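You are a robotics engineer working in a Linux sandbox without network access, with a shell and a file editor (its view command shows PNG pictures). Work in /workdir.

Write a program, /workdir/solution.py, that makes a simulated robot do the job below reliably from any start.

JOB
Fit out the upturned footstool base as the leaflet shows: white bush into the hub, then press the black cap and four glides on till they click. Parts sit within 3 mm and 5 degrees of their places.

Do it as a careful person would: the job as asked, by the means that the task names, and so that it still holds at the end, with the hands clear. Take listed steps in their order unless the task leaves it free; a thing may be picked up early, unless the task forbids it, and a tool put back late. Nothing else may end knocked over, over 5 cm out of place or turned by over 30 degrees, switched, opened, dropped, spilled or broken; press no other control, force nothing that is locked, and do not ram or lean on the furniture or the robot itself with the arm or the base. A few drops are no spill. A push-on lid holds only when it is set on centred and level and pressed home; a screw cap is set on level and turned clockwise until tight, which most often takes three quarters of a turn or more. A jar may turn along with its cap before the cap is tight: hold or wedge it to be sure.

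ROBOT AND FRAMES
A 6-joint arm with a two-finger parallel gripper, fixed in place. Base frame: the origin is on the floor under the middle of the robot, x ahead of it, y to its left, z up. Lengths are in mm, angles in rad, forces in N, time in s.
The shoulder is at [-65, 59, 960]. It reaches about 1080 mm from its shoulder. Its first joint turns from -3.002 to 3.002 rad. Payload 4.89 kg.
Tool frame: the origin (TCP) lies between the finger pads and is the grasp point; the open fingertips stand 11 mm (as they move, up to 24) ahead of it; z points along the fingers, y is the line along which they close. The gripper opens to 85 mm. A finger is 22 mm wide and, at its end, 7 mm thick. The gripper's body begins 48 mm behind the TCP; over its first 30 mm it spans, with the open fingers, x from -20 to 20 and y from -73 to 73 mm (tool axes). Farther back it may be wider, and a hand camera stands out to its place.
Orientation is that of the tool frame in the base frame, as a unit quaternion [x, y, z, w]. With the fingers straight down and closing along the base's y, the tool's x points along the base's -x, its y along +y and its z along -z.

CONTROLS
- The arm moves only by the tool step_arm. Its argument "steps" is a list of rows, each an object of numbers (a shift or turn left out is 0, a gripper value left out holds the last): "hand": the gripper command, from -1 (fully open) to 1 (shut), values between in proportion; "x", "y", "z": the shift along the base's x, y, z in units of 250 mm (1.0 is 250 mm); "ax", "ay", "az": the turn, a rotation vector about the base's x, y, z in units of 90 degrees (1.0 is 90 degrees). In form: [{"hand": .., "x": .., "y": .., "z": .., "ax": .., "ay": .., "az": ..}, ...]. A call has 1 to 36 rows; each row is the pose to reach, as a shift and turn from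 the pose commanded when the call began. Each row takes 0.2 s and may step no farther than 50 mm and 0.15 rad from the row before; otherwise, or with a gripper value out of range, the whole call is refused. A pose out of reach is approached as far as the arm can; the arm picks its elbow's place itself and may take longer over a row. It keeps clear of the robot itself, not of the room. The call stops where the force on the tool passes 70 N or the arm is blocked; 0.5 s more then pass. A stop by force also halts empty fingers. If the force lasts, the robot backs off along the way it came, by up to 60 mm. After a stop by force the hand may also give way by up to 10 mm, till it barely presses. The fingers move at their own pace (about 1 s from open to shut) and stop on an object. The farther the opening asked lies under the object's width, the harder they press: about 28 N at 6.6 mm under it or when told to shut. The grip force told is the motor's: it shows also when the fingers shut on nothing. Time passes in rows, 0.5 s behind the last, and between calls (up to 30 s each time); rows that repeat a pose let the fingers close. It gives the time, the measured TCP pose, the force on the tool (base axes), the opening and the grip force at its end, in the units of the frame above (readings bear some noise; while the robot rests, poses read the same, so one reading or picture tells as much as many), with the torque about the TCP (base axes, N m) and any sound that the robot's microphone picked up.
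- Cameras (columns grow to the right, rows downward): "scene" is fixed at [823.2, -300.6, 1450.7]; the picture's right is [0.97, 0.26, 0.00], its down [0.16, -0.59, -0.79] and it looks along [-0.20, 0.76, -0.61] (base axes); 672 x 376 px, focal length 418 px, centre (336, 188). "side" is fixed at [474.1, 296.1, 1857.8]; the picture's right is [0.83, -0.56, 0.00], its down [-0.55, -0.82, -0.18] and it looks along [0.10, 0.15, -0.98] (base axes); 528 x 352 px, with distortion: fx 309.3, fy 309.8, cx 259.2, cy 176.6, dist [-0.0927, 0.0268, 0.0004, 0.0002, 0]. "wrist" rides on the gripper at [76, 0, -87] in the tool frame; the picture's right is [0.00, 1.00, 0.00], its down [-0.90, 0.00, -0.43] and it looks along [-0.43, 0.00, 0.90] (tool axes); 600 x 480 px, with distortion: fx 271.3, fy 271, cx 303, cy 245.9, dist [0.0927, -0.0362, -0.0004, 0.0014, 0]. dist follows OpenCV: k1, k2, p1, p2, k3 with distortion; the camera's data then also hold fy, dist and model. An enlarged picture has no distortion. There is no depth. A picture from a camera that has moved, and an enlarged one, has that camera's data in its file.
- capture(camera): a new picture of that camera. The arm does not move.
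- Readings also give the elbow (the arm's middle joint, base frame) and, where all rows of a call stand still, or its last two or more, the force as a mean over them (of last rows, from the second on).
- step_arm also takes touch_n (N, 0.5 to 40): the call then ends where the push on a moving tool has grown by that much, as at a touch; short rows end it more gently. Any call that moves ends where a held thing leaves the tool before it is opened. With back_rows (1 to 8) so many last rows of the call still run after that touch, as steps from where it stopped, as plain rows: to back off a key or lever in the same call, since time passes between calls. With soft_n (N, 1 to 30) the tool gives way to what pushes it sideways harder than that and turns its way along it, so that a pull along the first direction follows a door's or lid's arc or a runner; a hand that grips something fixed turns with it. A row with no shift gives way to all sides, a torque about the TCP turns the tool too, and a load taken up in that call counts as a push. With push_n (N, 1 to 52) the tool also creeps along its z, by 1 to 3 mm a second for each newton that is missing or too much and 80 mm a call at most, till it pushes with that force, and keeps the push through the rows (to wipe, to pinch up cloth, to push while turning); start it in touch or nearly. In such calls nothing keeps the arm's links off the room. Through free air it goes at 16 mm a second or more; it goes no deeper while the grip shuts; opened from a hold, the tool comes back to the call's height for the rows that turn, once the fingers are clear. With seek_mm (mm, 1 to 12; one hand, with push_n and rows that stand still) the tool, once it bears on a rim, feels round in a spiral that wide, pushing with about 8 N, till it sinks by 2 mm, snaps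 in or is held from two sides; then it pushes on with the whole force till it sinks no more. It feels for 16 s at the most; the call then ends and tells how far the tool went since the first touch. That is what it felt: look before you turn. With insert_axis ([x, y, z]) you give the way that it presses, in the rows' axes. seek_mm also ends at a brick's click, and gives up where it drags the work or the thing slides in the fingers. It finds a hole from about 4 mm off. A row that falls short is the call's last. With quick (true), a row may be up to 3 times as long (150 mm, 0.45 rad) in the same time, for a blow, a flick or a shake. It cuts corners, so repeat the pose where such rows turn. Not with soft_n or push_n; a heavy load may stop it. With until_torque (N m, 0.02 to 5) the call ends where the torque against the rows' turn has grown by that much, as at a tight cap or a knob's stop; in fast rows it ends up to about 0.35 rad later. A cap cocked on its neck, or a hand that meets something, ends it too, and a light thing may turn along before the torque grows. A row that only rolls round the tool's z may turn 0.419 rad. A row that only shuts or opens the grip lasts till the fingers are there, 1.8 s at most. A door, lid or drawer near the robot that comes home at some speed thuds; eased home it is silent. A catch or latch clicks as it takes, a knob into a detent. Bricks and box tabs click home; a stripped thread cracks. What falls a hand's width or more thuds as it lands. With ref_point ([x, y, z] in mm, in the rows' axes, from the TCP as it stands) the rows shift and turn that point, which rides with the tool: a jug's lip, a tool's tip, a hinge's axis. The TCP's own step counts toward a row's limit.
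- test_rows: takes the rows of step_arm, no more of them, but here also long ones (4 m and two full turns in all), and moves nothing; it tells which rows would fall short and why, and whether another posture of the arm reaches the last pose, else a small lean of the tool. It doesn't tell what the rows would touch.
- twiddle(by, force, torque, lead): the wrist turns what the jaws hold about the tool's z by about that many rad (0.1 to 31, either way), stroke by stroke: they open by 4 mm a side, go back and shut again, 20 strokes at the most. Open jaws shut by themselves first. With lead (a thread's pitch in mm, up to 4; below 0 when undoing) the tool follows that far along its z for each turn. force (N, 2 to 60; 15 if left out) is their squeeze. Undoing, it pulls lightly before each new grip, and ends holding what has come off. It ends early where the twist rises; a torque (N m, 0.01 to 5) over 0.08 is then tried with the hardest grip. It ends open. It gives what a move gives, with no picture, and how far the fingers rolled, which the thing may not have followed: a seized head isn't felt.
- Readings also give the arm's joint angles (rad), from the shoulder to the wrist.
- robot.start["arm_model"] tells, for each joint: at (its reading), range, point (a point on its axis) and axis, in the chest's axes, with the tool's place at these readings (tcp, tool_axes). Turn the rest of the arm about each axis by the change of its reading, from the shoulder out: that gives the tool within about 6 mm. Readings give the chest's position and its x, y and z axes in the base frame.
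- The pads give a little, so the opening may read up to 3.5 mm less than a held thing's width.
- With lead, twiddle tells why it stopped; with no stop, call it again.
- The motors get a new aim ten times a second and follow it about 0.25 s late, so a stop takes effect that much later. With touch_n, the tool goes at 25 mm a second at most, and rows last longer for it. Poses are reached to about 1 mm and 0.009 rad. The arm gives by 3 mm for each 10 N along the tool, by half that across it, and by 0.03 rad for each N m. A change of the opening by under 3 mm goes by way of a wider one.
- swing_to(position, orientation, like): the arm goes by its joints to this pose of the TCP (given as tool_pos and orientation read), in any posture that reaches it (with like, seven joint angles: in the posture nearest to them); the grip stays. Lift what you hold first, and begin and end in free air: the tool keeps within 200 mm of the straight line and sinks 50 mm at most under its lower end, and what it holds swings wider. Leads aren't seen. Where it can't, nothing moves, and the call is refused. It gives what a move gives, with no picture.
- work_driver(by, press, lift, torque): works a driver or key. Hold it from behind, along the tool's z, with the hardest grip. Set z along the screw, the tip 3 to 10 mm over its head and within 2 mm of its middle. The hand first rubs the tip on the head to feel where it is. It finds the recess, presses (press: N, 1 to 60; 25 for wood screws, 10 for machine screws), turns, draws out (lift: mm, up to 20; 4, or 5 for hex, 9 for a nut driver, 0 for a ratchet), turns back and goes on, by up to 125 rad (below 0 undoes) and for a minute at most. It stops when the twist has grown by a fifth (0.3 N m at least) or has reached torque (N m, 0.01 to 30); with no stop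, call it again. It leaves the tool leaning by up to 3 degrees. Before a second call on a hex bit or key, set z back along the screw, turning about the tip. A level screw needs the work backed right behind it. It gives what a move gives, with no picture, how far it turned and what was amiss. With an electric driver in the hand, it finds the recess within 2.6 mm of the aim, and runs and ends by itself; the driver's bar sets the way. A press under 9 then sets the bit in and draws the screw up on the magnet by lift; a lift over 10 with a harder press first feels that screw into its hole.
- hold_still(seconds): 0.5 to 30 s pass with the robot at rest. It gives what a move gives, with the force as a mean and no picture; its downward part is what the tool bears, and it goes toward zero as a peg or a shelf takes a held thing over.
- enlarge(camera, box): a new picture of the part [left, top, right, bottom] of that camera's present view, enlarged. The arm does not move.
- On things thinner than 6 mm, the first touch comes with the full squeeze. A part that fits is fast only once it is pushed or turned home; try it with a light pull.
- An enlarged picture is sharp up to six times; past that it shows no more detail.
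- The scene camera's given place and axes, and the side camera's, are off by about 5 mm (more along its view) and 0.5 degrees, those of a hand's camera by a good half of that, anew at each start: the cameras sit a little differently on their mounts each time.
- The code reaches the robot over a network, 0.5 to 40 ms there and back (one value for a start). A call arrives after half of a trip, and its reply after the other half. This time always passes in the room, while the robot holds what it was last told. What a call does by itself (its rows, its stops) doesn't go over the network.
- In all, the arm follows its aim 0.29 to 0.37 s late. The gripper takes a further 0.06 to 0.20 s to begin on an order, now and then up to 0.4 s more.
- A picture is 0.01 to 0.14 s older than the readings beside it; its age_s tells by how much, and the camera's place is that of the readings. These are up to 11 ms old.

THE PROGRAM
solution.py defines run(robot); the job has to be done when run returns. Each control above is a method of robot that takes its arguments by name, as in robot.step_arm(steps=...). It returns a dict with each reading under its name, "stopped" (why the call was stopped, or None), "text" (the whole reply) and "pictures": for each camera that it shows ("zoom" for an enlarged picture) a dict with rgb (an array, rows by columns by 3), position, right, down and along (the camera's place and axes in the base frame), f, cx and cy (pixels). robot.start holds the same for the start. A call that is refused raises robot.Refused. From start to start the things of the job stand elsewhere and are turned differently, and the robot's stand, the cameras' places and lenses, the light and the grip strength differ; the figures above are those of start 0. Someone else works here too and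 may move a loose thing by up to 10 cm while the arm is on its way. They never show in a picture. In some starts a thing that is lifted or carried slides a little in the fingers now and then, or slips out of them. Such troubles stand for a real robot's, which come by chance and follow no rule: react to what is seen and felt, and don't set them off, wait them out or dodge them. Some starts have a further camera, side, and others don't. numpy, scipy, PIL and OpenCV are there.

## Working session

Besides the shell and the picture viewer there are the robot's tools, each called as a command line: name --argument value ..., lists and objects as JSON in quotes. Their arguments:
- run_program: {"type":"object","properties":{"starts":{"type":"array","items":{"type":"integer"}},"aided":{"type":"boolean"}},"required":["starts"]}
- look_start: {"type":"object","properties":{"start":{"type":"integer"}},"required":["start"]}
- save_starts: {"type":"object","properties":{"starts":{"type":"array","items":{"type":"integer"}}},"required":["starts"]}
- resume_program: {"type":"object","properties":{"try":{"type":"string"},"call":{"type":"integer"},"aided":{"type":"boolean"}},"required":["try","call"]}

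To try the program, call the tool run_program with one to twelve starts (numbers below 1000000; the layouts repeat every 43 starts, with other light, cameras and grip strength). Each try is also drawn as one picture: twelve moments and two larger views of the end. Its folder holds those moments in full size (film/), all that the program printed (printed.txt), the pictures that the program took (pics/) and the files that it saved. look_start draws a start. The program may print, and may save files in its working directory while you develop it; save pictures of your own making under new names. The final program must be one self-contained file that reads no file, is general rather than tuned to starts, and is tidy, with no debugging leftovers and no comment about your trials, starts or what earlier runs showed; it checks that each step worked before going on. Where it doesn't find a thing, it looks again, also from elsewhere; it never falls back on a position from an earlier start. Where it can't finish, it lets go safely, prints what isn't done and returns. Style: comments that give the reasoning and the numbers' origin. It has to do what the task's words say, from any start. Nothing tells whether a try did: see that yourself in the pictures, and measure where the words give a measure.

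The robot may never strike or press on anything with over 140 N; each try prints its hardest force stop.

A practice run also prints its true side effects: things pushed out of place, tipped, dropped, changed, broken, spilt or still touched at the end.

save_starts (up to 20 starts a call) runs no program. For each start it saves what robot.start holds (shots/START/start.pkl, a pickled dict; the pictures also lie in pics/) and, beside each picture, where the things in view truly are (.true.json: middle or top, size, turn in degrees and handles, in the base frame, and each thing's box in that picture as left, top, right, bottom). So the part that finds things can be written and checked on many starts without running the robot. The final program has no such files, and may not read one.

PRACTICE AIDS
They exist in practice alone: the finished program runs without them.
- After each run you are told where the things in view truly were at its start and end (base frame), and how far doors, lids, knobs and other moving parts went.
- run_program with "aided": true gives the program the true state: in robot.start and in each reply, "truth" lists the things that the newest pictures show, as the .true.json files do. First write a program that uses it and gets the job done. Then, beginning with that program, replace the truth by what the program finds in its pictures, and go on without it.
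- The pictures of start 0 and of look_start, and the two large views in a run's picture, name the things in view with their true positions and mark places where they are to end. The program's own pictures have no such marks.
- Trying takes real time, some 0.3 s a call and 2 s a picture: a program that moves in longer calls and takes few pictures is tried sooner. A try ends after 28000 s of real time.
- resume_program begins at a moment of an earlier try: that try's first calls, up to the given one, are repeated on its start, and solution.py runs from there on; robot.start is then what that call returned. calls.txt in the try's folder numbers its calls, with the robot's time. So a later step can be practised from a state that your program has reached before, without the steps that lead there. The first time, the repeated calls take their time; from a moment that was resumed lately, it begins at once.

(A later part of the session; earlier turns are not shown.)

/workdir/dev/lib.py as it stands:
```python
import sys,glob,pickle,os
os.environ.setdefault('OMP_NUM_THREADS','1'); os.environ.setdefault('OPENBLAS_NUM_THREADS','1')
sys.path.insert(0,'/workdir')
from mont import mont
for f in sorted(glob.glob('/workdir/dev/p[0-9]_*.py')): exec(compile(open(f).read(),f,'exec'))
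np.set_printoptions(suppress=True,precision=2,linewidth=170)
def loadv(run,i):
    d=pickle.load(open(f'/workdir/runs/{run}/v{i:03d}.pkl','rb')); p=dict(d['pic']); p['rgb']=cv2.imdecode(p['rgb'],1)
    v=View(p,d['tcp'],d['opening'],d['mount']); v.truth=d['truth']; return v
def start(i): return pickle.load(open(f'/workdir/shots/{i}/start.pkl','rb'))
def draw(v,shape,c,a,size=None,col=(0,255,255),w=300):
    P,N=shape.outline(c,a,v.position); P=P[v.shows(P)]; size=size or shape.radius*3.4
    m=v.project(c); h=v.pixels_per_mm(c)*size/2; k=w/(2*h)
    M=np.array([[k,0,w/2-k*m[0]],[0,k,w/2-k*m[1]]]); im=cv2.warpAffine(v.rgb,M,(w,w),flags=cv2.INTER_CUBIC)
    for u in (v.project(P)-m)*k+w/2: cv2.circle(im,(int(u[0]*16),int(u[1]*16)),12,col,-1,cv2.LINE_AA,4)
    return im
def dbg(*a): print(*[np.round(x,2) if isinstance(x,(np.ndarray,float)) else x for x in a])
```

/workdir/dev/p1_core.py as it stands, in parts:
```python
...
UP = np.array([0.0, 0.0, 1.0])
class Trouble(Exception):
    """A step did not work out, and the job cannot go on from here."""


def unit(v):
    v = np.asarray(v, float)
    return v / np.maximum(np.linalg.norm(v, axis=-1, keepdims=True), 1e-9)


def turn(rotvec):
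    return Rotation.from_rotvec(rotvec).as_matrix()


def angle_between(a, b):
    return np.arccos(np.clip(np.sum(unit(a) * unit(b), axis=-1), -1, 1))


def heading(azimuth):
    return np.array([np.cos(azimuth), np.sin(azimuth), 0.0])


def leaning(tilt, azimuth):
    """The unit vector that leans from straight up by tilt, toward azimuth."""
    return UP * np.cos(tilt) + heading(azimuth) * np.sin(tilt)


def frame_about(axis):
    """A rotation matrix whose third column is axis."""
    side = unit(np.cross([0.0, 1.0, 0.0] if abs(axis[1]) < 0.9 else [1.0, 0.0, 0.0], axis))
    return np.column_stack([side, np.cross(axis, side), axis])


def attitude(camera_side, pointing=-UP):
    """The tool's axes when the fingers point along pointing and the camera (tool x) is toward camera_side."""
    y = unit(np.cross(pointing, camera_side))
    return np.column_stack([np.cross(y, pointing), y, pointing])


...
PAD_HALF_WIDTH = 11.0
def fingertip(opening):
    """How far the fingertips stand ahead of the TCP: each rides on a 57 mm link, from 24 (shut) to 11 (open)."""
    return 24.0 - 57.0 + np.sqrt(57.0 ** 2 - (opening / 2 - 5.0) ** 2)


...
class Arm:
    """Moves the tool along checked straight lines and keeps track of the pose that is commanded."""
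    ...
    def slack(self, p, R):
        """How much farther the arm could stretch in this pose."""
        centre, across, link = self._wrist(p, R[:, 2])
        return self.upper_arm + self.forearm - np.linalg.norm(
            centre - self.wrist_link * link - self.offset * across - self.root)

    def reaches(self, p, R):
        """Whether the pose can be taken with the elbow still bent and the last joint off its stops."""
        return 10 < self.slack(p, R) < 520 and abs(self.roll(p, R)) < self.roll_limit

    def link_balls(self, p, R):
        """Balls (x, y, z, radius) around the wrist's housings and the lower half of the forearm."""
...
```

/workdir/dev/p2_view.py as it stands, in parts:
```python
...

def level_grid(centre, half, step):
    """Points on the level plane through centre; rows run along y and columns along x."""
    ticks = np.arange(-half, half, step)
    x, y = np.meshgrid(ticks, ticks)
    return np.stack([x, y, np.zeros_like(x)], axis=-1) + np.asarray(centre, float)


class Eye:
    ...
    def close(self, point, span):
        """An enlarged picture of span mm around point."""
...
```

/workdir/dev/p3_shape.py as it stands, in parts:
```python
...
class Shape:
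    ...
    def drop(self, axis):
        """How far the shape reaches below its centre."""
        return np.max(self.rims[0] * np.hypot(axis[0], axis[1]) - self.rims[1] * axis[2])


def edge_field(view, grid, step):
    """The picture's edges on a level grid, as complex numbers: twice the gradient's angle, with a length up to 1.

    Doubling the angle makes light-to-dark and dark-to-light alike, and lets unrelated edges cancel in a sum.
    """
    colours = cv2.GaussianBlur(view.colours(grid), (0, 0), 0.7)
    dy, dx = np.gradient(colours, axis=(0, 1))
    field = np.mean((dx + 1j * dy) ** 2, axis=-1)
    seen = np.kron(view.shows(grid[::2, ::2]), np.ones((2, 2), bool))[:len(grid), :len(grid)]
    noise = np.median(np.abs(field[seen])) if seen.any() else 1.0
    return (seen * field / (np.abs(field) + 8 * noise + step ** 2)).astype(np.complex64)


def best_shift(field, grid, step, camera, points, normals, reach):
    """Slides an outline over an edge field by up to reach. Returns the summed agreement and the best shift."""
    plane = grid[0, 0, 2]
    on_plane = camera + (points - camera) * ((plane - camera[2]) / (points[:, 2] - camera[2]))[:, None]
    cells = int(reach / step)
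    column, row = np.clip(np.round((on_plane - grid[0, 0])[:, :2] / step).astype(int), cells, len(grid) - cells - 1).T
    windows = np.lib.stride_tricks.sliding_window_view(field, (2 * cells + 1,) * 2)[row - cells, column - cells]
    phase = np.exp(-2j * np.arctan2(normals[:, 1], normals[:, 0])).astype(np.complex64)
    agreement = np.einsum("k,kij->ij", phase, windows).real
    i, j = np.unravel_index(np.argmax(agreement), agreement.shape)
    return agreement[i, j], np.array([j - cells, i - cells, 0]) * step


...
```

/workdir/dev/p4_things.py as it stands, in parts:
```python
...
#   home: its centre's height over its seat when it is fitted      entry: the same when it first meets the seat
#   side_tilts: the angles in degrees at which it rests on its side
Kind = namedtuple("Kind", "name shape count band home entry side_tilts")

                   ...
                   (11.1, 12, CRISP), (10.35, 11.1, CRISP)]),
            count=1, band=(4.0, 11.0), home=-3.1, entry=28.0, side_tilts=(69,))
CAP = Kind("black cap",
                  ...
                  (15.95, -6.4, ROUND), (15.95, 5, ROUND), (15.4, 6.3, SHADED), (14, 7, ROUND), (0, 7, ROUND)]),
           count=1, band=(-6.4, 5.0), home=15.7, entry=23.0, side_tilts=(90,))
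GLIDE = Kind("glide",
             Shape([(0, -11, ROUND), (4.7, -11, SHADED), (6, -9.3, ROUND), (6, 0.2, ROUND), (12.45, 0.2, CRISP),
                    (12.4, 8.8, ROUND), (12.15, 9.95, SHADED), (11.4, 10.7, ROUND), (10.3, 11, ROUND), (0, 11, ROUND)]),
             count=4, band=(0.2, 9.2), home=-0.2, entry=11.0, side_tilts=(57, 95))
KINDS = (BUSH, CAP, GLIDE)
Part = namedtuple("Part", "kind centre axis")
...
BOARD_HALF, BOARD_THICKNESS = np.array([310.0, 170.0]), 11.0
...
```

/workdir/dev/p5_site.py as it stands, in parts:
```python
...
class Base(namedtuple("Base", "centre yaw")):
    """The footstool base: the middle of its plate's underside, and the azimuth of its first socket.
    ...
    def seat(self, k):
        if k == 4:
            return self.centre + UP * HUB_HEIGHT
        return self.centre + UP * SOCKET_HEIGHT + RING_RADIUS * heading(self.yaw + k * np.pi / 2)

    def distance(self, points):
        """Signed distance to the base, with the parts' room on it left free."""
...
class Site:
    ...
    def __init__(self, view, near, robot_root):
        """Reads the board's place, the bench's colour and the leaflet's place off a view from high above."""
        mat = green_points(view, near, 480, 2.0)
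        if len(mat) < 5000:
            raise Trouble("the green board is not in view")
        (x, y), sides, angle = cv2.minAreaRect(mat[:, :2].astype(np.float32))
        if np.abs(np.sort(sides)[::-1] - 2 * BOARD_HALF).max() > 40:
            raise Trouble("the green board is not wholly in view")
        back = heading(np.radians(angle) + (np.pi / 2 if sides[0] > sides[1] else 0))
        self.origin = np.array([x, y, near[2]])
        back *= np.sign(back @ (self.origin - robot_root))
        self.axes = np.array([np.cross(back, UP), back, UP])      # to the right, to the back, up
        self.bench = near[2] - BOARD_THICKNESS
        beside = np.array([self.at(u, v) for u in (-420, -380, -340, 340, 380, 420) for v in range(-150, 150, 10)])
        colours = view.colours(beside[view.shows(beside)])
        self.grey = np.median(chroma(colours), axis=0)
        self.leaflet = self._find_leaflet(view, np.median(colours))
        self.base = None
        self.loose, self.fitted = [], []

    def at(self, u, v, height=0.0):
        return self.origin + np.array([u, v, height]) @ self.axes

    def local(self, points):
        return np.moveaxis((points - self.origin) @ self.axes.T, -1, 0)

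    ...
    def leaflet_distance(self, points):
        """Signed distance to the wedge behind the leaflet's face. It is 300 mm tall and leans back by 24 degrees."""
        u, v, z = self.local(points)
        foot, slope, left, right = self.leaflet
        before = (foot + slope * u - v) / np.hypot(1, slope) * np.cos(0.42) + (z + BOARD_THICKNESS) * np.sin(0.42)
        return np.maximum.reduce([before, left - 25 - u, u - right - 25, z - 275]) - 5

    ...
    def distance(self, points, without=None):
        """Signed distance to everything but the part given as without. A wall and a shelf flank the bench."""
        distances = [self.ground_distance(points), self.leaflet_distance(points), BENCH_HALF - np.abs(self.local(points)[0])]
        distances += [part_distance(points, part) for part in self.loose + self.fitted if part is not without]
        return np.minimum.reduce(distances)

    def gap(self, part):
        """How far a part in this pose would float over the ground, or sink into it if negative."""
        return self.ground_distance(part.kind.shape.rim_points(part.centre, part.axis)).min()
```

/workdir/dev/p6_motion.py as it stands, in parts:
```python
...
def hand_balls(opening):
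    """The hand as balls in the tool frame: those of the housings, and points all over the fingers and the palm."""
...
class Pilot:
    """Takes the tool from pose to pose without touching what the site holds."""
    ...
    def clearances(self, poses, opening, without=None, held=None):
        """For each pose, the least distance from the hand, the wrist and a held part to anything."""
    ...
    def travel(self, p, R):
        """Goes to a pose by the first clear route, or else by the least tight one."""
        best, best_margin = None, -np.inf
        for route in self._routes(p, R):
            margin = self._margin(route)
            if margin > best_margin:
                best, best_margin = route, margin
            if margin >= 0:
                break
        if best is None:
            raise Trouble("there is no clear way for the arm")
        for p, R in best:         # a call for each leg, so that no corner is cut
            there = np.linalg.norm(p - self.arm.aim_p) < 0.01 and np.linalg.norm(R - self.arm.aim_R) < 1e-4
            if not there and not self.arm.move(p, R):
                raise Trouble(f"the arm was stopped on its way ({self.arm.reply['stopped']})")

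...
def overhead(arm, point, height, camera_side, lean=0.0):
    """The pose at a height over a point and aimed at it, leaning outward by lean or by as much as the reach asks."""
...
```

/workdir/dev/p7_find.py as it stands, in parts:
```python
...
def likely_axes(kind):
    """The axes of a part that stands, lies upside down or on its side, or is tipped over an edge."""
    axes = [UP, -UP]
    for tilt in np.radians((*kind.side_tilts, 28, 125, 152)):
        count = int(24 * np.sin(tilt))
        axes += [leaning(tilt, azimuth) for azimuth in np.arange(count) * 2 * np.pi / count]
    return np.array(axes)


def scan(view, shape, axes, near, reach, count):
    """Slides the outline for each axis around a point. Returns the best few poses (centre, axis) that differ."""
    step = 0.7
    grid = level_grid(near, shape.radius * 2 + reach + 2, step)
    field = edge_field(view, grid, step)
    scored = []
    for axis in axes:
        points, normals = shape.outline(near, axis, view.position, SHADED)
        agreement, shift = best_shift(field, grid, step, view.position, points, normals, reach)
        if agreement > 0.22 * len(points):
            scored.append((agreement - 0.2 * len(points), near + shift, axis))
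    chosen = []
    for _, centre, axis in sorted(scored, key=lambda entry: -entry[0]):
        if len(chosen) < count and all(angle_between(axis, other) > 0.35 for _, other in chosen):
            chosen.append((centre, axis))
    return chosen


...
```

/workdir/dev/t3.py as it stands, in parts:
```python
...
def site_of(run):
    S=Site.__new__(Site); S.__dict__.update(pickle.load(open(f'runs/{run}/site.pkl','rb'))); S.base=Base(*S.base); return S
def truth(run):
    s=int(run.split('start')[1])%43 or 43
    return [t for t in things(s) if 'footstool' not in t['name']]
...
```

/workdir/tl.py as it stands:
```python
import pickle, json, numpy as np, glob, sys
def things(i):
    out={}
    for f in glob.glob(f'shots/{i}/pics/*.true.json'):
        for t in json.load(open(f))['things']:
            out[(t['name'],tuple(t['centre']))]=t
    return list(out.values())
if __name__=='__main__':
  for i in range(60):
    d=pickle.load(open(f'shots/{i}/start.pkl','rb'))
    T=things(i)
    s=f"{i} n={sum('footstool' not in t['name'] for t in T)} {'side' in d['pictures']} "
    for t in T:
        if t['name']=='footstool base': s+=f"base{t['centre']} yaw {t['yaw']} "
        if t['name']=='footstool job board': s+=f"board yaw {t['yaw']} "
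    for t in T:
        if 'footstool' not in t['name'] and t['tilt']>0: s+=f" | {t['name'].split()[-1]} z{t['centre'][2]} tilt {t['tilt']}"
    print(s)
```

View /workdir/start0/pics/000_scene.png

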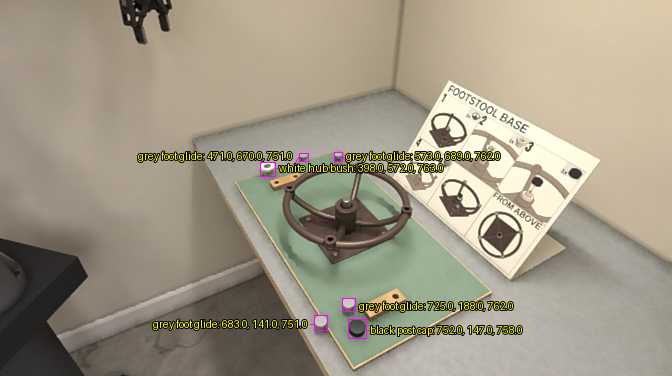

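View /workdir/start0/pics/000_wrist.png

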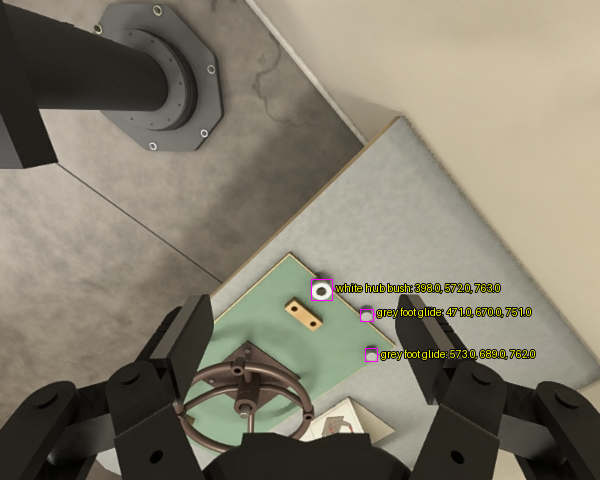

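```bash
cd /workdir; rm -rf runs/005_* runs/006_* runs/007_* runs/009_*; cd dev; python3 - <<'E'
import re
def sub(f,a,b):
    s=open(f).read(); assert s.count(a)==1,(f,a,s.count(a)); open(f,'w').write(s.replace(a,b))
sub('p1_core.py','''    """A step did not work out, and the job cannot go on from here."""
''','''    """The job cannot go on from here."""


class Setback(Trouble):
    """A step did not work out, but may at another try."""
''')
sub('p2_view.py','''def level_grid(centre, half, step):
    """Points on the level plane through centre; rows run along y and columns along x."""
    ticks = np.arange(-half, half, step)
    x, y = np.meshgrid(ticks, ticks)
    return np.stack([x, y, np.zeros_like(x)], axis=-1) + np.asarray(centre, float)
''','''def plane_grid(centre, half, step, normal=UP):
    """Points on a plane through centre. On a level one, rows run along y and columns along x."""
    ticks = np.arange(-half, half, step)
    return np.stack(np.meshgrid(ticks, ticks), axis=-1) @ frame_about(normal)[:, :2].T + np.asarray(centre, float)
''')
sub('p3_shape.py','''    plane = grid[0, 0, 2]
    on_plane = camera + (points - camera) * ((plane - camera[2]) / (points[:, 2] - camera[2]))[:, None]
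    cells = int(reach / step)
    column, row = np.clip(np.round((on_plane - grid[0, 0])[:, :2] / step).astype(int), cells, len(grid) - cells - 1).T
    windows = np.lib.stride_tricks.sliding_window_view(field, (2 * cells + 1,) * 2)[row - cells, column - cells]
    phase = np.exp(-2j * np.arctan2(normals[:, 1], normals[:, 0])).astype(np.complex64)
    agreement = np.einsum("k,kij->ij", phase, windows).real
    i, j = np.unravel_index(np.argmax(agreement), agreement.shape)
    return agreement[i, j], np.array([j - cells, i - cells, 0]) * step
''','''    corner = grid[0, 0]
    sides = unit([grid[0, 1] - corner, grid[1, 0] - corner])
    normal = np.cross(*sides)
    on_plane = camera + (points - camera) * ((corner - camera) @ normal / ((points - camera) @ normal))[:, None]
    cells = int(reach / step)
    column, row = np.clip(np.round((on_plane - corner) @ sides.T / step).astype(int), cells, len(grid) - cells - 1).T
    windows = np.lib.stride_tricks.sliding_window_view(field, (2 * cells + 1,) * 2)[row - cells, column - cells]
    phase = np.exp(-2j * np.arctan2(normals @ sides[1], normals @ sides[0])).astype(np.complex64)
    agreement = np.einsum("k,kij->ij", phase, windows).real
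    i, j = np.unravel_index(np.argmax(agreement), agreement.shape)
    return agreement[i, j], np.array([j - cells, i - cells]) * step @ sides
''')
sub('p3_shape.py',"The picture's edges on a level grid,","The picture's edges on a grid,")
sub('p7_find.py','def scan(view, shape, axes, near, reach, count):','def scan(view, shape, axes, near, reach, count, normal=UP):')
sub('p7_find.py','grid = level_grid(near, shape.radius * 2 + reach + 2, step)','grid = level_grid(near, shape.radius * 2 + reach + 2, step, normal)')
sub('p4_things.py','''#   side_tilts: the angles in degrees at which it rests on its side
Kind = namedtuple("Kind", "name shape count band home entry side_tilts")''','''#   rests: the tilts in degrees at which it lies still (upside down aside), each with the greatest tilt from which
#          it falls back there when let go, some way short of where its centre of mass would pass over the edge
Kind = namedtuple("Kind", "name shape count band home entry rests")''')
sub('p4_things.py','side_tilts=(69,))','rests=((0, 20), (69, 100)))')
sub('p4_things.py','side_tilts=(90,))','rests=((0, 35), (90, 100)))')
sub('p4_things.py','side_tilts=(57, 95))','rests=((0, 0), (57, 62), (95, 107)))')
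sub('p7_find.py','np.radians((*kind.side_tilts, 28, 125, 152))','np.radians([rest for rest, _ in kind.rests[1:]] + [28, 125, 152])')
sub('p5_site.py','''        self.loose, self.fitted = [], []
''','''        self.loose = []           # the parts that lie about
        self.filled = []          # (kind, seat) for each part that is on the base

    @property
    def fitted(self):
        return [Part(kind, self.base.seat(k) + UP * kind.home, UP) for kind, k in self.filled]
''')
sub('p6_motion.py','raise Trouble("there is no clear way for the arm")','raise Setback("there is no clear way for the arm")')
sub('p6_motion.py','raise Trouble(f"the arm was stopped','raise Setback(f"the arm was stopped')
sub('t3.py',"S.base=Base(*S.base);","S.base=Base(*S.base); S.__dict__.pop('fitted',0); S.filled=[]; S.loose=[];")
E
sed -i 's/level_grid/plane_grid/g' p*.py; python3 -c "
from lib import *
print(frame_about(UP))"; cat m1.py | head -40; ls ../runs/010_start6 | head; python3 - <<'E'
import pickle
d=pickle.load(open('/workdir/shots/3/start.pkl','rb')); print(d.keys()); print(d['arm_model']['range'])
E
```

```text
[[1. 0. 0.]
 [0. 1. 0.]
 [0. 0. 1.]]
from meas import *
import sys; sys.path.insert(0,'..')
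from mont import mont
L=pickle.load(open('../runs/005_start0/log.pkl','rb'))
views=[(l[0],V(l[3])) for l in L if l[0]!='base']
th=np.linspace(0,2*np.pi,60,endpoint=False); U=np.c_[np.cos(th),np.sin(th),0*th]
names='bx by yaw R zs rsi rso zh rhi rho zp rp'.split()
x=np.r_[665,410,0,135,848,7.2,13.2,822,14.5,24,838,8, np.zeros(6)]
def circ(x,tag):
    bx,by,yaw,R,zs,rsi,rso,zh,rhi,rho,zp,rp=x[:12]
    if tag=='hub': return [np.array([bx,by,z])+r*U for z,r in ((zh,rhi),(zh,rho),(zp,rp))]
    a=yaw+{'s0':np.pi,'s1':-np.pi/2}[tag]
    return [np.array([bx+R*np.cos(a),by+R*np.sin(a),zs])+r*U for r in (rsi,rso)]
def draw(x):
    out=[]
    for tag,v in views[:12]:
        im=v.rgb.copy()
        for C in circ(x,tag):
            for u in v.proj(C,x[12:]): cv2.circle(im,(int(round(u[0])),int(round(u[1]))),1,(0,255,255),-1)
        out.append(im[90:390,130:470])
    mont(out,'../pics/a.png',6,300)
for it,rng in enumerate([25,25,20,20,15,15,10,10,8,6,4,3,3,3]):
    obs=[]
    for tag,v in views:
        for k,C in enumerate(circ(x,tag)):
            uv=v.proj(C,x[12:]); t=unit(np.roll(uv,-1,0)-np.roll(uv,1,0)); n=np.c_[t[:,1],-t[:,0]]
            d,ok=v.edge(uv,n,rng); obs.append((tag,v,k,n,uv+d[:,None]*n,ok))
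    def res(y):
        return np.concatenate([((v.proj(circ(y,tag)[k],y[12:])-q)*n).sum(1)[ok] for tag,v,k,n,q,ok in obs])
    r=least_squares(res,x,loss='cauchy',f_scale=rng/4,x_scale='jac',max_nfev=6); x=r.x
print(dict(zip(names,np.round(x,2).tolist())),x[12:],np.median(abs(r.fun)),len(r.fun)); draw(x)
calls.txt
dbg.txt
film.png
printed.txt
solution.py
v000.pkl
v001.pkl
v002.pkl
v003.pkl
v004.pkl
dict_keys(['stopped', 'text', 'time_s', 'tool_pos', 'orientation', 'force', 'moment', 'grip_width', 'grasp_force', 'joint angles', 'elbow', 'chest position', 'chest axes', 'pictures', 'arm_model'])
[[-2.96706, 2.96706], [-1.65806, 1.95477], [0.0, 0.0], [0.03491, 2.86234], [-1.15192, 4.76475], [-2.96706, 2.96706], [-3.05433, 3.05433]]
```

```bash
cd /workdir/dev; cat > p8_plan.py <<'E'


# ---------------------------------------------------------------------------------------------- choosing grips and places

STAND_OFF = 55.0                # from this far back the camera has the grasp point in the middle of its picture
STEEPEST = np.radians(53)       # beyond this lean the wrist comes down on the bench
EASY_LEAN = np.radians(31)      # up to this lean the camera has a good view of a seat, from either side
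LEAST_ROOM = 1.5                # poses are reached to about 1 mm
LETTING_GO = 10.0               # how much wider than a part the fingers open to let go of it

Grip = namedtuple("Grip", "p R opening")
Placing = namedtuple("Placing", "cost centre R seat")      # centre: where the part's is to go; seat: None on the ground


def in_world(held, p, R):
    return Part(held.kind, p + R @ held.centre, R @ held.axis)


def in_tool(part, p, R):
    return Part(part.kind, (part.centre - p) @ R, part.axis @ R)


def righted(R, held, tilt=0.0):
    """The attitude nearest to R in which a held part has the given tilt."""
    axis = R @ held.axis
    return turn(unit(np.cross(axis, UP)) * (angle_between(axis, UP) - tilt)) @ R


def all_round(held, tilt=0.0):
    """The attitudes that give a held part a tilt with the least lean of the hand, in steps of 15 degrees."""
    R = righted(attitude(heading(0)), held, tilt)
    return [turn(UP * yaw) @ R for yaw in np.arange(24) * np.pi / 12]


def hand_drop(R, opening):
    """How far the hand reaches below the TCP."""
    balls = hand_balls(round(opening))
    return np.max(balls[:, 3] - balls[:, :3] @ R[2])


def lean_cost(lean):
    return 0.4 * lean + 3 * max(0, lean - np.radians(35))


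def pad_contacts(kind, pitch):
    """The ways in which the pads can hold a part whose axis is pitched from the hand's: (cost, part in the tool frame).

    A round part touches each pad along a line, and most of that line should lie on the pad.
    """
    axis = np.array([np.sin(pitch), 0, -np.cos(pitch)])
    middle, length = np.mean(kind.band), np.ptp(kind.band)
    tip = fingertip(2 * kind.shape.radius)
    contacts = []
    for x in (0, -3, 3, -6, 6):
        for short in (0, 1.5, 3, 4.5):
            contact = np.array([x, 0, tip - length / 2 - 2 + short])
            line = contact + np.linspace(-0.5, 0.5, 21)[:, None] * length * axis
            covered = np.mean((np.abs(line[:, 0]) < PAD_HALF_WIDTH - 0.5) & (line[:, 2] < tip - 0.5))
            if covered > 0.6 and contact[2] < tip - 2:
                contacts.append((0.03 * abs(x) + 0.07 * short + 1.5 * (1 - covered), Part(kind, contact - middle * axis, axis)))
    return contacts


class Planner:
    """Chooses among the possible poses by a cost, in which 1 is about what one more regrip is worth avoiding."""

    def __init__(self, pilot):
        self.pilot, self.arm, self.site = pilot, pilot.arm, pilot.site

    def _cost(self, p, R, shut, opened, without=None, enough=5.0):
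        """How awkward it is to work in a pose and to back out along the fingers. Infinite if it cannot be done."""
        way = [(p - back * R[:, 2], R) for back in (0, 15, 35, STAND_OFF + 10)]
        if not all(self.arm.reaches(*pose) for pose in (way[0], way[-1], (p + 35 * UP, R))):
            return np.inf
        room = self.pilot.clearances(way[:1], shut, without)[0]
        if room >= LEAST_ROOM:
            room = min(room, self.pilot.clearances(way, opened, without).min())
        if room < LEAST_ROOM:
            return np.inf
        roll, roll_now = self.arm.roll(p, R), self.arm.roll(self.arm.aim_p, self.arm.aim_R)
        return (0.1 * max(0, enough - room) + 0.01 * max(0, 35 - self.arm.slack(p, R))
                + 0.03 * abs(roll - roll_now) + 0.5 * max(0, abs(roll) - 2.5))

    def seating(self, held, seats, enough=np.inf):
        """The best way to put a held part into one of the seats, or the first that costs less than enough."""
        kind, best = held.kind, None
        width = 2 * kind.shape.radius
        if angle_between(held.axis, -UP) > EASY_LEAN + 0.1:
            return None
        for k in seats:
            for R in all_round(held):
                # The fingers may meet the base before the part is home; 4 mm in, it stays put by itself.
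                for short in np.arange(0, kind.entry - kind.home - 3.9, 1.5)[:7]:
                    centre = self.site.base.seat(k) + UP * (kind.home + short)
                    cost = 0.03 * short + self._cost(centre - R @ held.centre, R, width, width + LETTING_GO, enough=2)
                    if np.isfinite(cost) or not self.arm.reaches(centre - R @ held.centre, R):
                        break
                if np.isfinite(cost) and (best is None or cost < best.cost):
                    best = Placing(cost, centre, R, k)
                    if cost < enough < np.inf:
                        return best
        return best

    def pressing(self, kind, k, opening):
        """The pose in which the fingertips rest on a fitted part: flat, or by an edge if the reach asks for a lean."""
        options = []
        for pitch in (0, -0.15, 0.15, -0.3, 0.3, -0.45, 0.45):
            tip = np.array([-np.sign(pitch) * PAD_HALF_WIDTH, 0, fingertip(opening)])
            top = self.site.base.seat(k) + UP * (kind.home + kind.shape.high)
            for R in all_round(Part(kind, tip, np.array([np.sin(pitch), 0, -np.cos(pitch)]))):
                options.append((2 * abs(pitch) + self._cost(top + 8 * UP - R @ tip, R, opening, opening), R, tip))
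            if min(option[0] for option in options) < 0.3:
                break
        cost, R, tip = min(options, key=lambda option: option[0])
        if not np.isfinite(cost):
            raise Trouble(f"the hand cannot get at the {kind.name} to press it")
        return R, tip

    def free_spots(self, without):
        """Level, open places on the board or beside it, away from the bench's front edge: the roomiest first."""
        site, spots = self.site, []
        ring = np.array([radius * heading(a) for radius in (0, 20, 40) for a in np.arange(12) * np.pi / 6])
        for u in np.arange(-440, 441, 20):
            for v in np.arange(-110, 131, 20):
                spot = site.at(u, v, 0 if abs(u) < BOARD_HALF[0] else -BOARD_THICKNESS)
                level = abs(abs(u) - BOARD_HALF[0]) > 45 and site.distance(spot + ring + 12 * UP, without).min() > 11.5
                if level:
                    room = min(site.base.distance(spot + 60 * UP), site.leaflet_distance(spot + 60 * UP), 130)
                    reach = np.linalg.norm(spot - self.arm.root)
                    spots.append(((130 - room) / 200 + 0.3 * (abs(u) > BOARD_HALF[0]) + max(0, reach - 750) / 400
                                  + np.linalg.norm(spot - self.arm.p) / 1500, spot))
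        chosen = []
        for cost, spot in sorted(spots, key=lambda entry: entry[0]):
            if all(np.linalg.norm(spot - other) > 50 for _, other in chosen):
                chosen.append((cost, spot))
        return chosen[:10]

    def _can_regrip(self, part, without):
        """Whether the hand could come at a part from the side of its head."""
        tilt = angle_between(part.axis, UP)
        pointing = -leaning(min(tilt, np.radians(38)), np.arctan2(part.axis[1], part.axis[0]))
        width = 2 * part.kind.shape.radius + 14
        return tilt < 0.6 or any(np.isfinite(self._cost(part.centre - 28 * pointing, attitude(side, pointing), width, width, without))
                                 for side in (UP, -UP))

    def putting_down(self, held, spots, without=None):
        """The best way to set a held part down nearer to upright, where it can be gripped anew."""
        kind, best = held.kind, None
        width, pitch = 2 * kind.shape.radius, angle_between(held.axis, -UP)
        for rest, greatest in np.radians(kind.rests):
            tilt = np.clip(pitch - EASY_LEAN, rest, greatest)
            attitudes = all_round(held, tilt)
            R = attitudes[0]
            # The part may fall its last few millimetres if the fingers need the room, unless it is to stand up.
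            resting = kind.shape.drop(R @ held.axis)
            height = max(resting, max(hand_drop(R, w) for w in (width, width + LETTING_GO)) + (R @ held.centre)[2] + 2)
            if abs(pitch - tilt) > STEEPEST or height - resting > (5 if rest else 0.5):
                continue
            least = lean_cost(abs(pitch - tilt)) + 0.1 * (height - resting) + (2 if rest > 1.5 else 0)
            for spot_cost, spot in spots:
                for R in attitudes if best is None or least + spot_cost < best.cost - 0.2 else ():
                    centre = spot + height * UP
                    cost = least + spot_cost + self._cost(centre - R @ held.centre, R, width, width + LETTING_GO, without, 2)
                    if np.isfinite(cost) and (best is None or cost < best.cost):
                        if self._can_regrip(Part(kind, spot + resting * UP, R @ held.axis), without):
                            best = Placing(cost, centre, R, None)
        return best

    def grip(self, part, seats, tried=()):
        """The best grip on a loose part from which it can be seated, or else set down better. None if there is none."""
        width = 2 * part.kind.shape.radius
        level = frame_about(part.axis) if abs(part.axis[2]) > 0.999 else attitude(UP, part.axis)
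        options = []
        for pitch in np.radians(np.arange(-172.5, 180.1, 7.5)):
            contacts = pad_contacts(part.kind, pitch)
            for spin in np.arange(36) * np.pi / 18:
                # The fingers close across the part's axis, and are pitched about the line along which they close.
                R = level @ turn(UP * spin) @ turn([0, np.pi + pitch, 0])
                lean = angle_between(R[:, 2], -UP)
                if lean < STEEPEST:
                    cost = 0.8 * min(abs(pitch), EASY_LEAN) + (abs(pitch) > EASY_LEAN) + lean_cost(lean) + 2 * abs(R[2, 1])
                    cost += sum(np.linalg.norm(R - other) < 0.7 for other in tried)
                    lowest = self.site.bench + hand_drop(R, width) + LEAST_ROOM
                    options += [(cost + more, R, held) for more, held in contacts if (part.centre - R @ held.centre)[2] > lowest]
        best, best_cost, onward, spots = None, np.inf, {}, None
        for cost, R, held in sorted(options, key=lambda option: option[0]):
            if cost >= best_cost - 0.1:
                break
            p = part.centre - R @ held.centre
            for extra, opening in ((0, width + 16), (0.3, width + 8)):
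                total = cost + extra + self._cost(p, R, width, opening, part, enough=3.5)
                if np.isfinite(total):
                    break
            if total + onward.get(id(held), 0) >= best_cost:
                continue
            if id(held) not in onward:
                placing = self.seating(held, seats, enough=0.4) if angle_between(held.axis, -UP) < EASY_LEAN else None
                if placing is None:
                    spots = spots or self.free_spots(part)
                    placing = self.putting_down(held, spots, part)
                    onward[id(held)] = np.inf if placing is None else 0.5 + placing.cost
                else:
                    onward[id(held)] = 0.0
            if total + onward[id(held)] < best_cost:
                best, best_cost = Grip(p, R, opening), total + onward[id(held)]
        return best
E
cat > t5.py <<'E'
from t3 import *
class FakeRobot:
    def __init__(s,i): s.start=start(i)
run=sys.argv[1]; i=int(run.split('start')[1]); S=site_of(run); arm=Arm(FakeRobot(i)); pilot=Pilot(arm,S); P=Planner(pilot)
T=truth(run)
def kind(t): return [k for k in KINDS if k.name.split()[-1] in t['name']][0]
S.loose=[Part(kind(t),np.array(t['centre']),leaning(np.radians(t['tilt']),1.0)) for t in T]
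for part in S.loose:
    t0=time.time(); seats=[0,1,2,3] if part.kind is GLIDE else [4]
    g=P.grip(part,seats); t1=time.time()
    if g is None: print(part.kind.name,'none',t1-t0); continue
    held=in_tool(part,g.p,g.R); s=P.seating(held,seats); t2=time.time()
    d=s or P.putting_down(held,P.free_spots(part),part)
    print(part.kind.name,S.local(part.centre).round(),'tilt',np.degrees(angle_between(part.axis,UP)).round(),'lean',np.degrees(angle_between(g.R[:,2],-UP)).round(),'cam',g.R[2,0].round(2),'held',held.centre,held.axis,round(g.opening),'|',d.seat,round(d.cost,2),S.local(d.centre).round(),np.degrees(angle_between(d.R@held.axis,UP)).round(),'t %.1f %.1f %.1f'%(t1-t0,t2-t1,time.time()-t2))
    if s: R,tip=P.pressing(part.kind,s.seat,0); print('     press',np.degrees(angle_between(R[:,2],-UP)).round(),tip,(R@tip).round(1))
E
for r in 011_start6 011_start37 011_start42; do python3 t5.py $r; done
```

```text
white bush [-247.  127.   12.] tilt 0.0 lean 0.0 cam -0.0 held [-3.    0.   23.99] [-0.  0. -1.] 56 | 4 0.1 [ 1.  0. 74.] 0.0 t 0.5 0.3 0.0
white bush [-229. -110.   11.] tilt 0.0 lean 0.0 cam -0.0 held [ 0.    0.   23.99] [-0.  0. -1.] 56 | 4 0.1 [-0.  1. 74.] 0.0 t 0.3 0.3 0.0
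white bush [-220.  109.   12.] tilt 0.0 lean 0.0 cam -0.0 held [ 0.    0.   23.99] [-0.  0. -1.] 56 | 4 0.1 [-0. -0. 74.] 0.0 t 0.3 0.2 0.0Traceback (most recent call last):
  File "/workdir/dev/t5.py", line 15, in <module>
    if s: R,tip=P.pressing(part.kind,s.seat,0); print('     press',np.degrees(angle_between(R[:,2],-UP)).round(),tip,(R@tip).round(1))
                ~~~~~~~~~~^^^^^^^^^^^^^^^^^^^^
  File "/workdir/dev/p8_plan.py", line 116, in pressing
    raise Trouble(f"the hand cannot get at the {kind.name} to press it")
lib.Trouble: the hand cannot get at the white bush to press it
Traceback (most recent call last):
  File "/workdir/dev/t5.py", line 15, in <module>
    if s: R,tip=P.pressing(part.kind,s.seat,0); print('     press',np.degrees(angle_between(R[:,2],-UP)).round(),tip,(R@tip).round(1))
                ~~~~~~~~~~^^^^^^^^^^^^^^^^^^^^
  File "/workdir/dev/p8_plan.py", line 116, in pressing
    raise Trouble(f"the hand cannot get at the {kind.name} to press it")
lib.Trouble: the hand cannot get at the white bush to press it
Traceback (most recent call last):
  File "/workdir/dev/t5.py", line 15, in <module>
    if s: R,tip=P.pressing(part.kind,s.seat,0); print('     press',np.degrees(angle_between(R[:,2],-UP)).round(),tip,(R@tip).round(1))
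                ~~~~~~~~~~^^^^^^^^^^^^^^^^^^^^
  File "/workdir/dev/p8_plan.py", line 116, in pressing
    raise Trouble(f"the hand cannot get at the {kind.name} to press it")
lib.Trouble: the hand cannot get at the white bush to press it
```

```bash
cd /workdir/dev; sed -i 's/P.pressing(part.kind,s.seat,0)/P.pressing(part.kind,s.seat,26*(part.kind is BUSH))/' t5.py; for r in 011_start6 011_start37 011_start42; do python3 t5.py $r | grep -v 'press 0.0'; done
```

```text
white bush [-247.  127.   12.] tilt 0.0 lean 0.0 cam -0.0 held [-3.    0.   23.99] [-0.  0. -1.] 56 | 4 0.1 [ 1.  0. 74.] 0.0 t 0.4 0.3 0.0
black cap [193. 161.   7.] tilt 0.0 lean 15.0 cam -0.26 held [ 5.82 -0.   19.06] [-0.26  0.   -0.97] 48 | 4 0.0 [ 1.  0. 90.] 0.0 t 5.3 0.1 0.0
glide [-302. -139.   11.] tilt 0.0 lean 0.0 cam -0.0 held [ 0.    0.   21.71] [-0.  0. -1.] 41 | 1 0.14 [-95.  97. 101.] 0.0 t 0.2 1.0 0.0
glide none 1.196988582611084
glide [ 243. -156.   11.] tilt 0.0 lean 0.0 cam -0.0 held [ 0.    0.   21.71] [-0.  0. -1.] 41 | 1 0.14 [-95.  97. 101.] 0.0 t 0.3 1.1 0.0
glide [260. -29.  11.] tilt 0.0 lean 0.0 cam -0.0 held [ 0.    0.   21.71] [-0.  0. -1.] 41 | 1 0.14 [-95.  97. 101.] 0.0 t 0.5 0.9 0.0
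white bush [-229. -110.   11.] tilt 0.0 lean 0.0 cam -0.0 held [ 0.    0.   23.99] [-0.  0. -1.] 56 | 4 0.1 [-0.  1. 74.] 0.0 t 0.3 0.3 0.0
black cap none 3.7338321208953857
glide [-217.   18.   10.] tilt 0.0 lean 0.0 cam -0.0 held [ 0.    0.   21.71] [-0.  0. -1.] 41 | 2 0.14 [-97. -96. 101.] 0.0 t 0.2 0.6 0.0
glide none 0.28218770027160645
glide [299.  -8.  10.] tilt 0.0 lean 0.0 cam -0.0 held [ 0.    0.   21.71] [-0.  0. -1.] 41 | 2 0.14 [-97. -96. 101.] 0.0 t 0.3 0.7 0.0
glide [ 256. -147.   10.] tilt 0.0 lean 0.0 cam -0.0 held [ 0.    0.   21.71] [-0.  0. -1.] 41 | 2 0.14 [-97. -96. 101.] 0.0 t 0.2 0.6 0.0
white bush [-220.  109.   12.] tilt 0.0 lean 0.0 cam -0.0 held [ 0.    0.   23.99] [-0.  0. -1.] 56 | 4 0.1 [-0. -0. 74.] 0.0 t 0.3 0.3 0.0
black cap [320.  -7.   2.] tilt 27.0 lean 16.0 cam 0.15 held [-3.18  0.   17.56] [-0.26  0.   -0.97] 48 | 4 0.0 [-0. -0. 90.] 0.0 t 3.2 0.1 0.0
glide [-335.  -70.    1.] tilt 95.0 lean 12.0 cam 0.22 held [ 4.66 -0.   17.62] [-0.99  0.   -0.13] 41 | None 0.41 [260.  90.  10.] 57.0 t 32.4 0.0 0.4
glide [-303.  -13.   11.] tilt 0.0 lean 0.0 cam -0.0 held [ 0.    0.   21.71] [-0.  0. -1.] 41 | 2 0.14 [ 97. -97. 101.] 0.0 t 0.2 1.1 0.0
glide [181. 101.  11.] tilt 0.0 lean 0.0 cam -0.0 held [ 0.    0.   21.71] [-0.  0. -1.] 41 | 2 0.14 [ 97. -97. 101.] 0.0 t 0.3 1.0 0.0
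glide [ 238. -150.   11.] tilt 0.0 lean 15.0 cam 0.26 held [-1.22  0.   21.55] [ 0.26  0.   -0.97] 41 | 1 0.18 [-97. -97. 102.] 0.0 t 0.3 1.2 0.0
```

```bash
cd /workdir/dev; cat > t6.py <<'E'
from t3 import *
class FakeRobot:
    def __init__(s,i): s.start=start(i)
for run in ('011_start6','011_start37'):
  i=int(run.split('start')[1]); S=site_of(run); arm=Arm(FakeRobot(i)); pilot=Pilot(arm,S); P=Planner(pilot)
  print(np.array(S.leaflet))
  for t in truth(run):
    c=np.array(t['centre'])
    if t['tilt']>0: print(t['name'],t['tilt'],S.local(c),np.linalg.norm((c-arm.root)[:2]),S.leaflet_distance(c),[round(arm.slack(c-20*R[:,2],R)) for R in [overhead(arm,c,0,UP,l)[1] for l in (0.01,0.3,0.6)]],{k:v for k,v in t.items() if k not in('name','centre','tilt','box')})
for op in (25,35,41):
  for l in (30,35,40,45,50):
    print(op,l,[round(float(hand_drop(attitude(s*UP,-leaning(np.radians(l),0)),op)),1) for s in (1,-1)],end=' | ')
  print()
E
python3 t6.py
```

```text
[ 229.8     0.05 -252.    172.  ]Traceback (most recent call last):
  File "/workdir/dev/t6.py", line 9, in <module>
    if t['tilt']>0: print(t['name'],t['tilt'],S.local(c),np.linalg.norm((c-arm.root)[:2]),S.leaflet_distance(c),[round(arm.slack(c-20*R[:,2],R)) for R in [overhead(arm,c,0,UP,l)[1] for l in (0.01,0.3,0.6)]],{k:v for k,v in t.items() if k not in('name','centre','tilt','box')})
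                                                                                                                                                           ~~~~~~~~^^^^^^^^^^^^^^
  File "/workdir/dev/p6_motion.py", line 115, in overhead
    raise Trouble("the work is out of reach")
lib.Trouble: the work is out of reach
```

```bash
cd /workdir/dev; sed -i 's/for R in \[overhead(arm,c,0,UP,l)\[1\] for l in (0.01,0.3,0.6)\]/for R in [attitude(UP,-leaning(-l,np.arctan2(*(c-arm.root)[1::-1]))) for l in (0.01,0.3,0.6)]/' t6.py; python3 t6.py
```

```text
[ 229.8     0.05 -252.    172.  ]
grey foot glide 57 [-321.    116.4    -1.11] 913.1615410210835 87.81262150113501 [15, 88, 145] {'size': [25.0, 25.0, 22.0], 'yaw': 42.0, 'foot_top_z': [732.0, 768.0]}
[ 232.48   -0.02 -272.    152.  ]
black post cap 35 [317.36 -72.98   2.  ] 846.2789433750552 273.36508650230314 [82, 155, 213] {'size': [32.0, 32.0, 14.0], 'yaw': -123.0, 'foot_top_z': [737.0, 771.0]}
grey foot glide 180 [-369.24   57.83   -1.  ] 918.175282830027 165.25622436970275 [10, 83, 140] {'size': [25.0, 25.0, 22.0], 'yaw': 161.0, 'foot_top_z': [740.0, 762.0]}
25 30 [25.9, 25.9] | 25 35 [25.6, 25.6] | 25 40 [25.1, 25.1] | 25 45 [24.4, 24.4] | 25 50 [23.5, 34.1] | 
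35 30 [25.1, 25.1] | 35 35 [24.8, 24.8] | 35 40 [24.4, 24.4] | 35 45 [23.8, 23.8] | 35 50 [23.0, 34.1] | 
41 30 [24.4, 24.4] | 41 35 [24.2, 24.2] | 41 40 [23.8, 23.8] | 41 45 [23.2, 23.2] | 41 50 [22.5, 34.1] | 
```

```bash
cd /workdir/dev; cat > t6.py <<'E'
from t3 import *
class FakeRobot:
    def __init__(s,i): s.start=start(i)
def kind(t): return [k for k in KINDS if k.name.split()[-1] in t['name']][0]
for run in ('011_start6','011_start37'):
  i=int(run.split('start')[1]); S=site_of(run); arm=Arm(FakeRobot(i)); pilot=Pilot(arm,S); P=Planner(pilot)
  for t in truth(run):
    c=np.array(t['centre'])
    if t['tilt']>0:
        part=Part(kind(t),c,leaning(np.radians(t['tilt']),1.0)); az=np.arctan2(*(c-arm.root)[1::-1]); print(t['name'],az,S.gap(part))
        for l in (0.2,0.4,0.6):
          for s in (1,-1):
            R=attitude(s*UP,-leaning(-l,az)); p=c-20*R[:,2]
            print('  ',l,s,[round(arm.slack(q,R)) for q in (p,p-65*R[:,2],p+35*UP)],round(arm.roll(p,R),2),pilot.clearances([(p,R)],41).round(1),S.distance(arm.link_balls(p,R)[:,:3])-arm.link_balls(p,R)[:,3])
E
python3 t6.py
```

```text
grey foot glide 1.045401991768548 -0.8224899194811428
   0.2 1 [64, 72, 62] 2.99 [-5.1] [188.59 161.56 174.45 151.37 121.79  82.19 115.6  141.47 184.53]
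   0.2 -1 [64, 72, 62] -0.15 [-5.1] [188.59 161.56 174.45 151.37 121.79  82.19 115.6  141.47 184.53]
   0.4 1 [109, 133, 109] 2.99 [-7.1] [164.66 143.03 149.49 122.5   92.55  48.16  98.05 142.92 197.42]
   0.4 -1 [109, 133, 109] -0.15 [-7.1] [164.66 143.03 149.49 122.5   92.55  48.16  98.05 142.92 197.42]
   0.6 1 [145, 184, 146] 3.0 [-8.9] [138.09 118.21 124.81  79.39  65.54   4.    74.72 136.85 197.43]
   0.6 -1 [145, 184, 146] -0.15 [-8.9] [138.09 118.21 124.81  79.39  65.54   4.    74.72 136.85 197.43]
black post cap 0.286431540524708 -6.980431071399835
   0.2 1 [132, 139, 129] 2.98 [-2.] [193.37 156.17 173.76 147.17 198.55 179.41 239.26 276.24 313.22]
   0.2 -1 [132, 139, 129] -0.17 [-2.] [193.37 156.17 173.76 147.17 198.55 179.41 239.26 276.24 313.22]
   0.4 1 [177, 200, 176] 2.97 [-4.] [175.75 146.32 157.32 136.82 166.   154.   213.57 259.14 304.71]
   0.4 -1 [177, 200, 176] -0.17 [-4.] [175.75 146.32 157.32 136.82 166.   154.   213.57 259.14 304.71]
   0.6 1 [213, 252, 215] 2.98 [-5.7] [159.8  131.5  147.26 103.2  123.56 111.56 178.23 230.9  283.58]
   0.6 -1 [213, 252, 215] -0.16 [-5.7] [159.8  131.5  147.26 103.2  123.56 111.56 178.23 230.9  283.58]
grey foot glide 1.097163662410241 -0.9960170424265016
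   0.2 1 [59, 67, 57] 2.99 [6.] [175.95 166.72 194.37 172.7  152.29  94.91 137.93 172.29 219.65]
   0.2 -1 [59, 67, 57] -0.15 [6.] [175.95 166.72 194.37 172.7  152.29  94.91 137.93 172.29 219.65]
   0.4 1 [104, 128, 104] 2.99 [4.] [192.45 151.74 172.17 134.52 130.88  63.83 126.23 178.95 234.89]
   0.4 -1 [104, 128, 104] -0.15 [4.] [192.45 151.74 172.17 134.52 130.88  63.83 126.23 178.95 234.89]
   0.6 1 [140, 179, 141] 3.0 [2.3] [166.62 129.49 137.55  89.24 106.69  33.24 110.67 172.65 237.32]
   0.6 -1 [140, 179, 141] -0.14 [2.3] [166.62 129.49 137.55  89.24 106.69  33.24 110.67 172.65 237.32]
```

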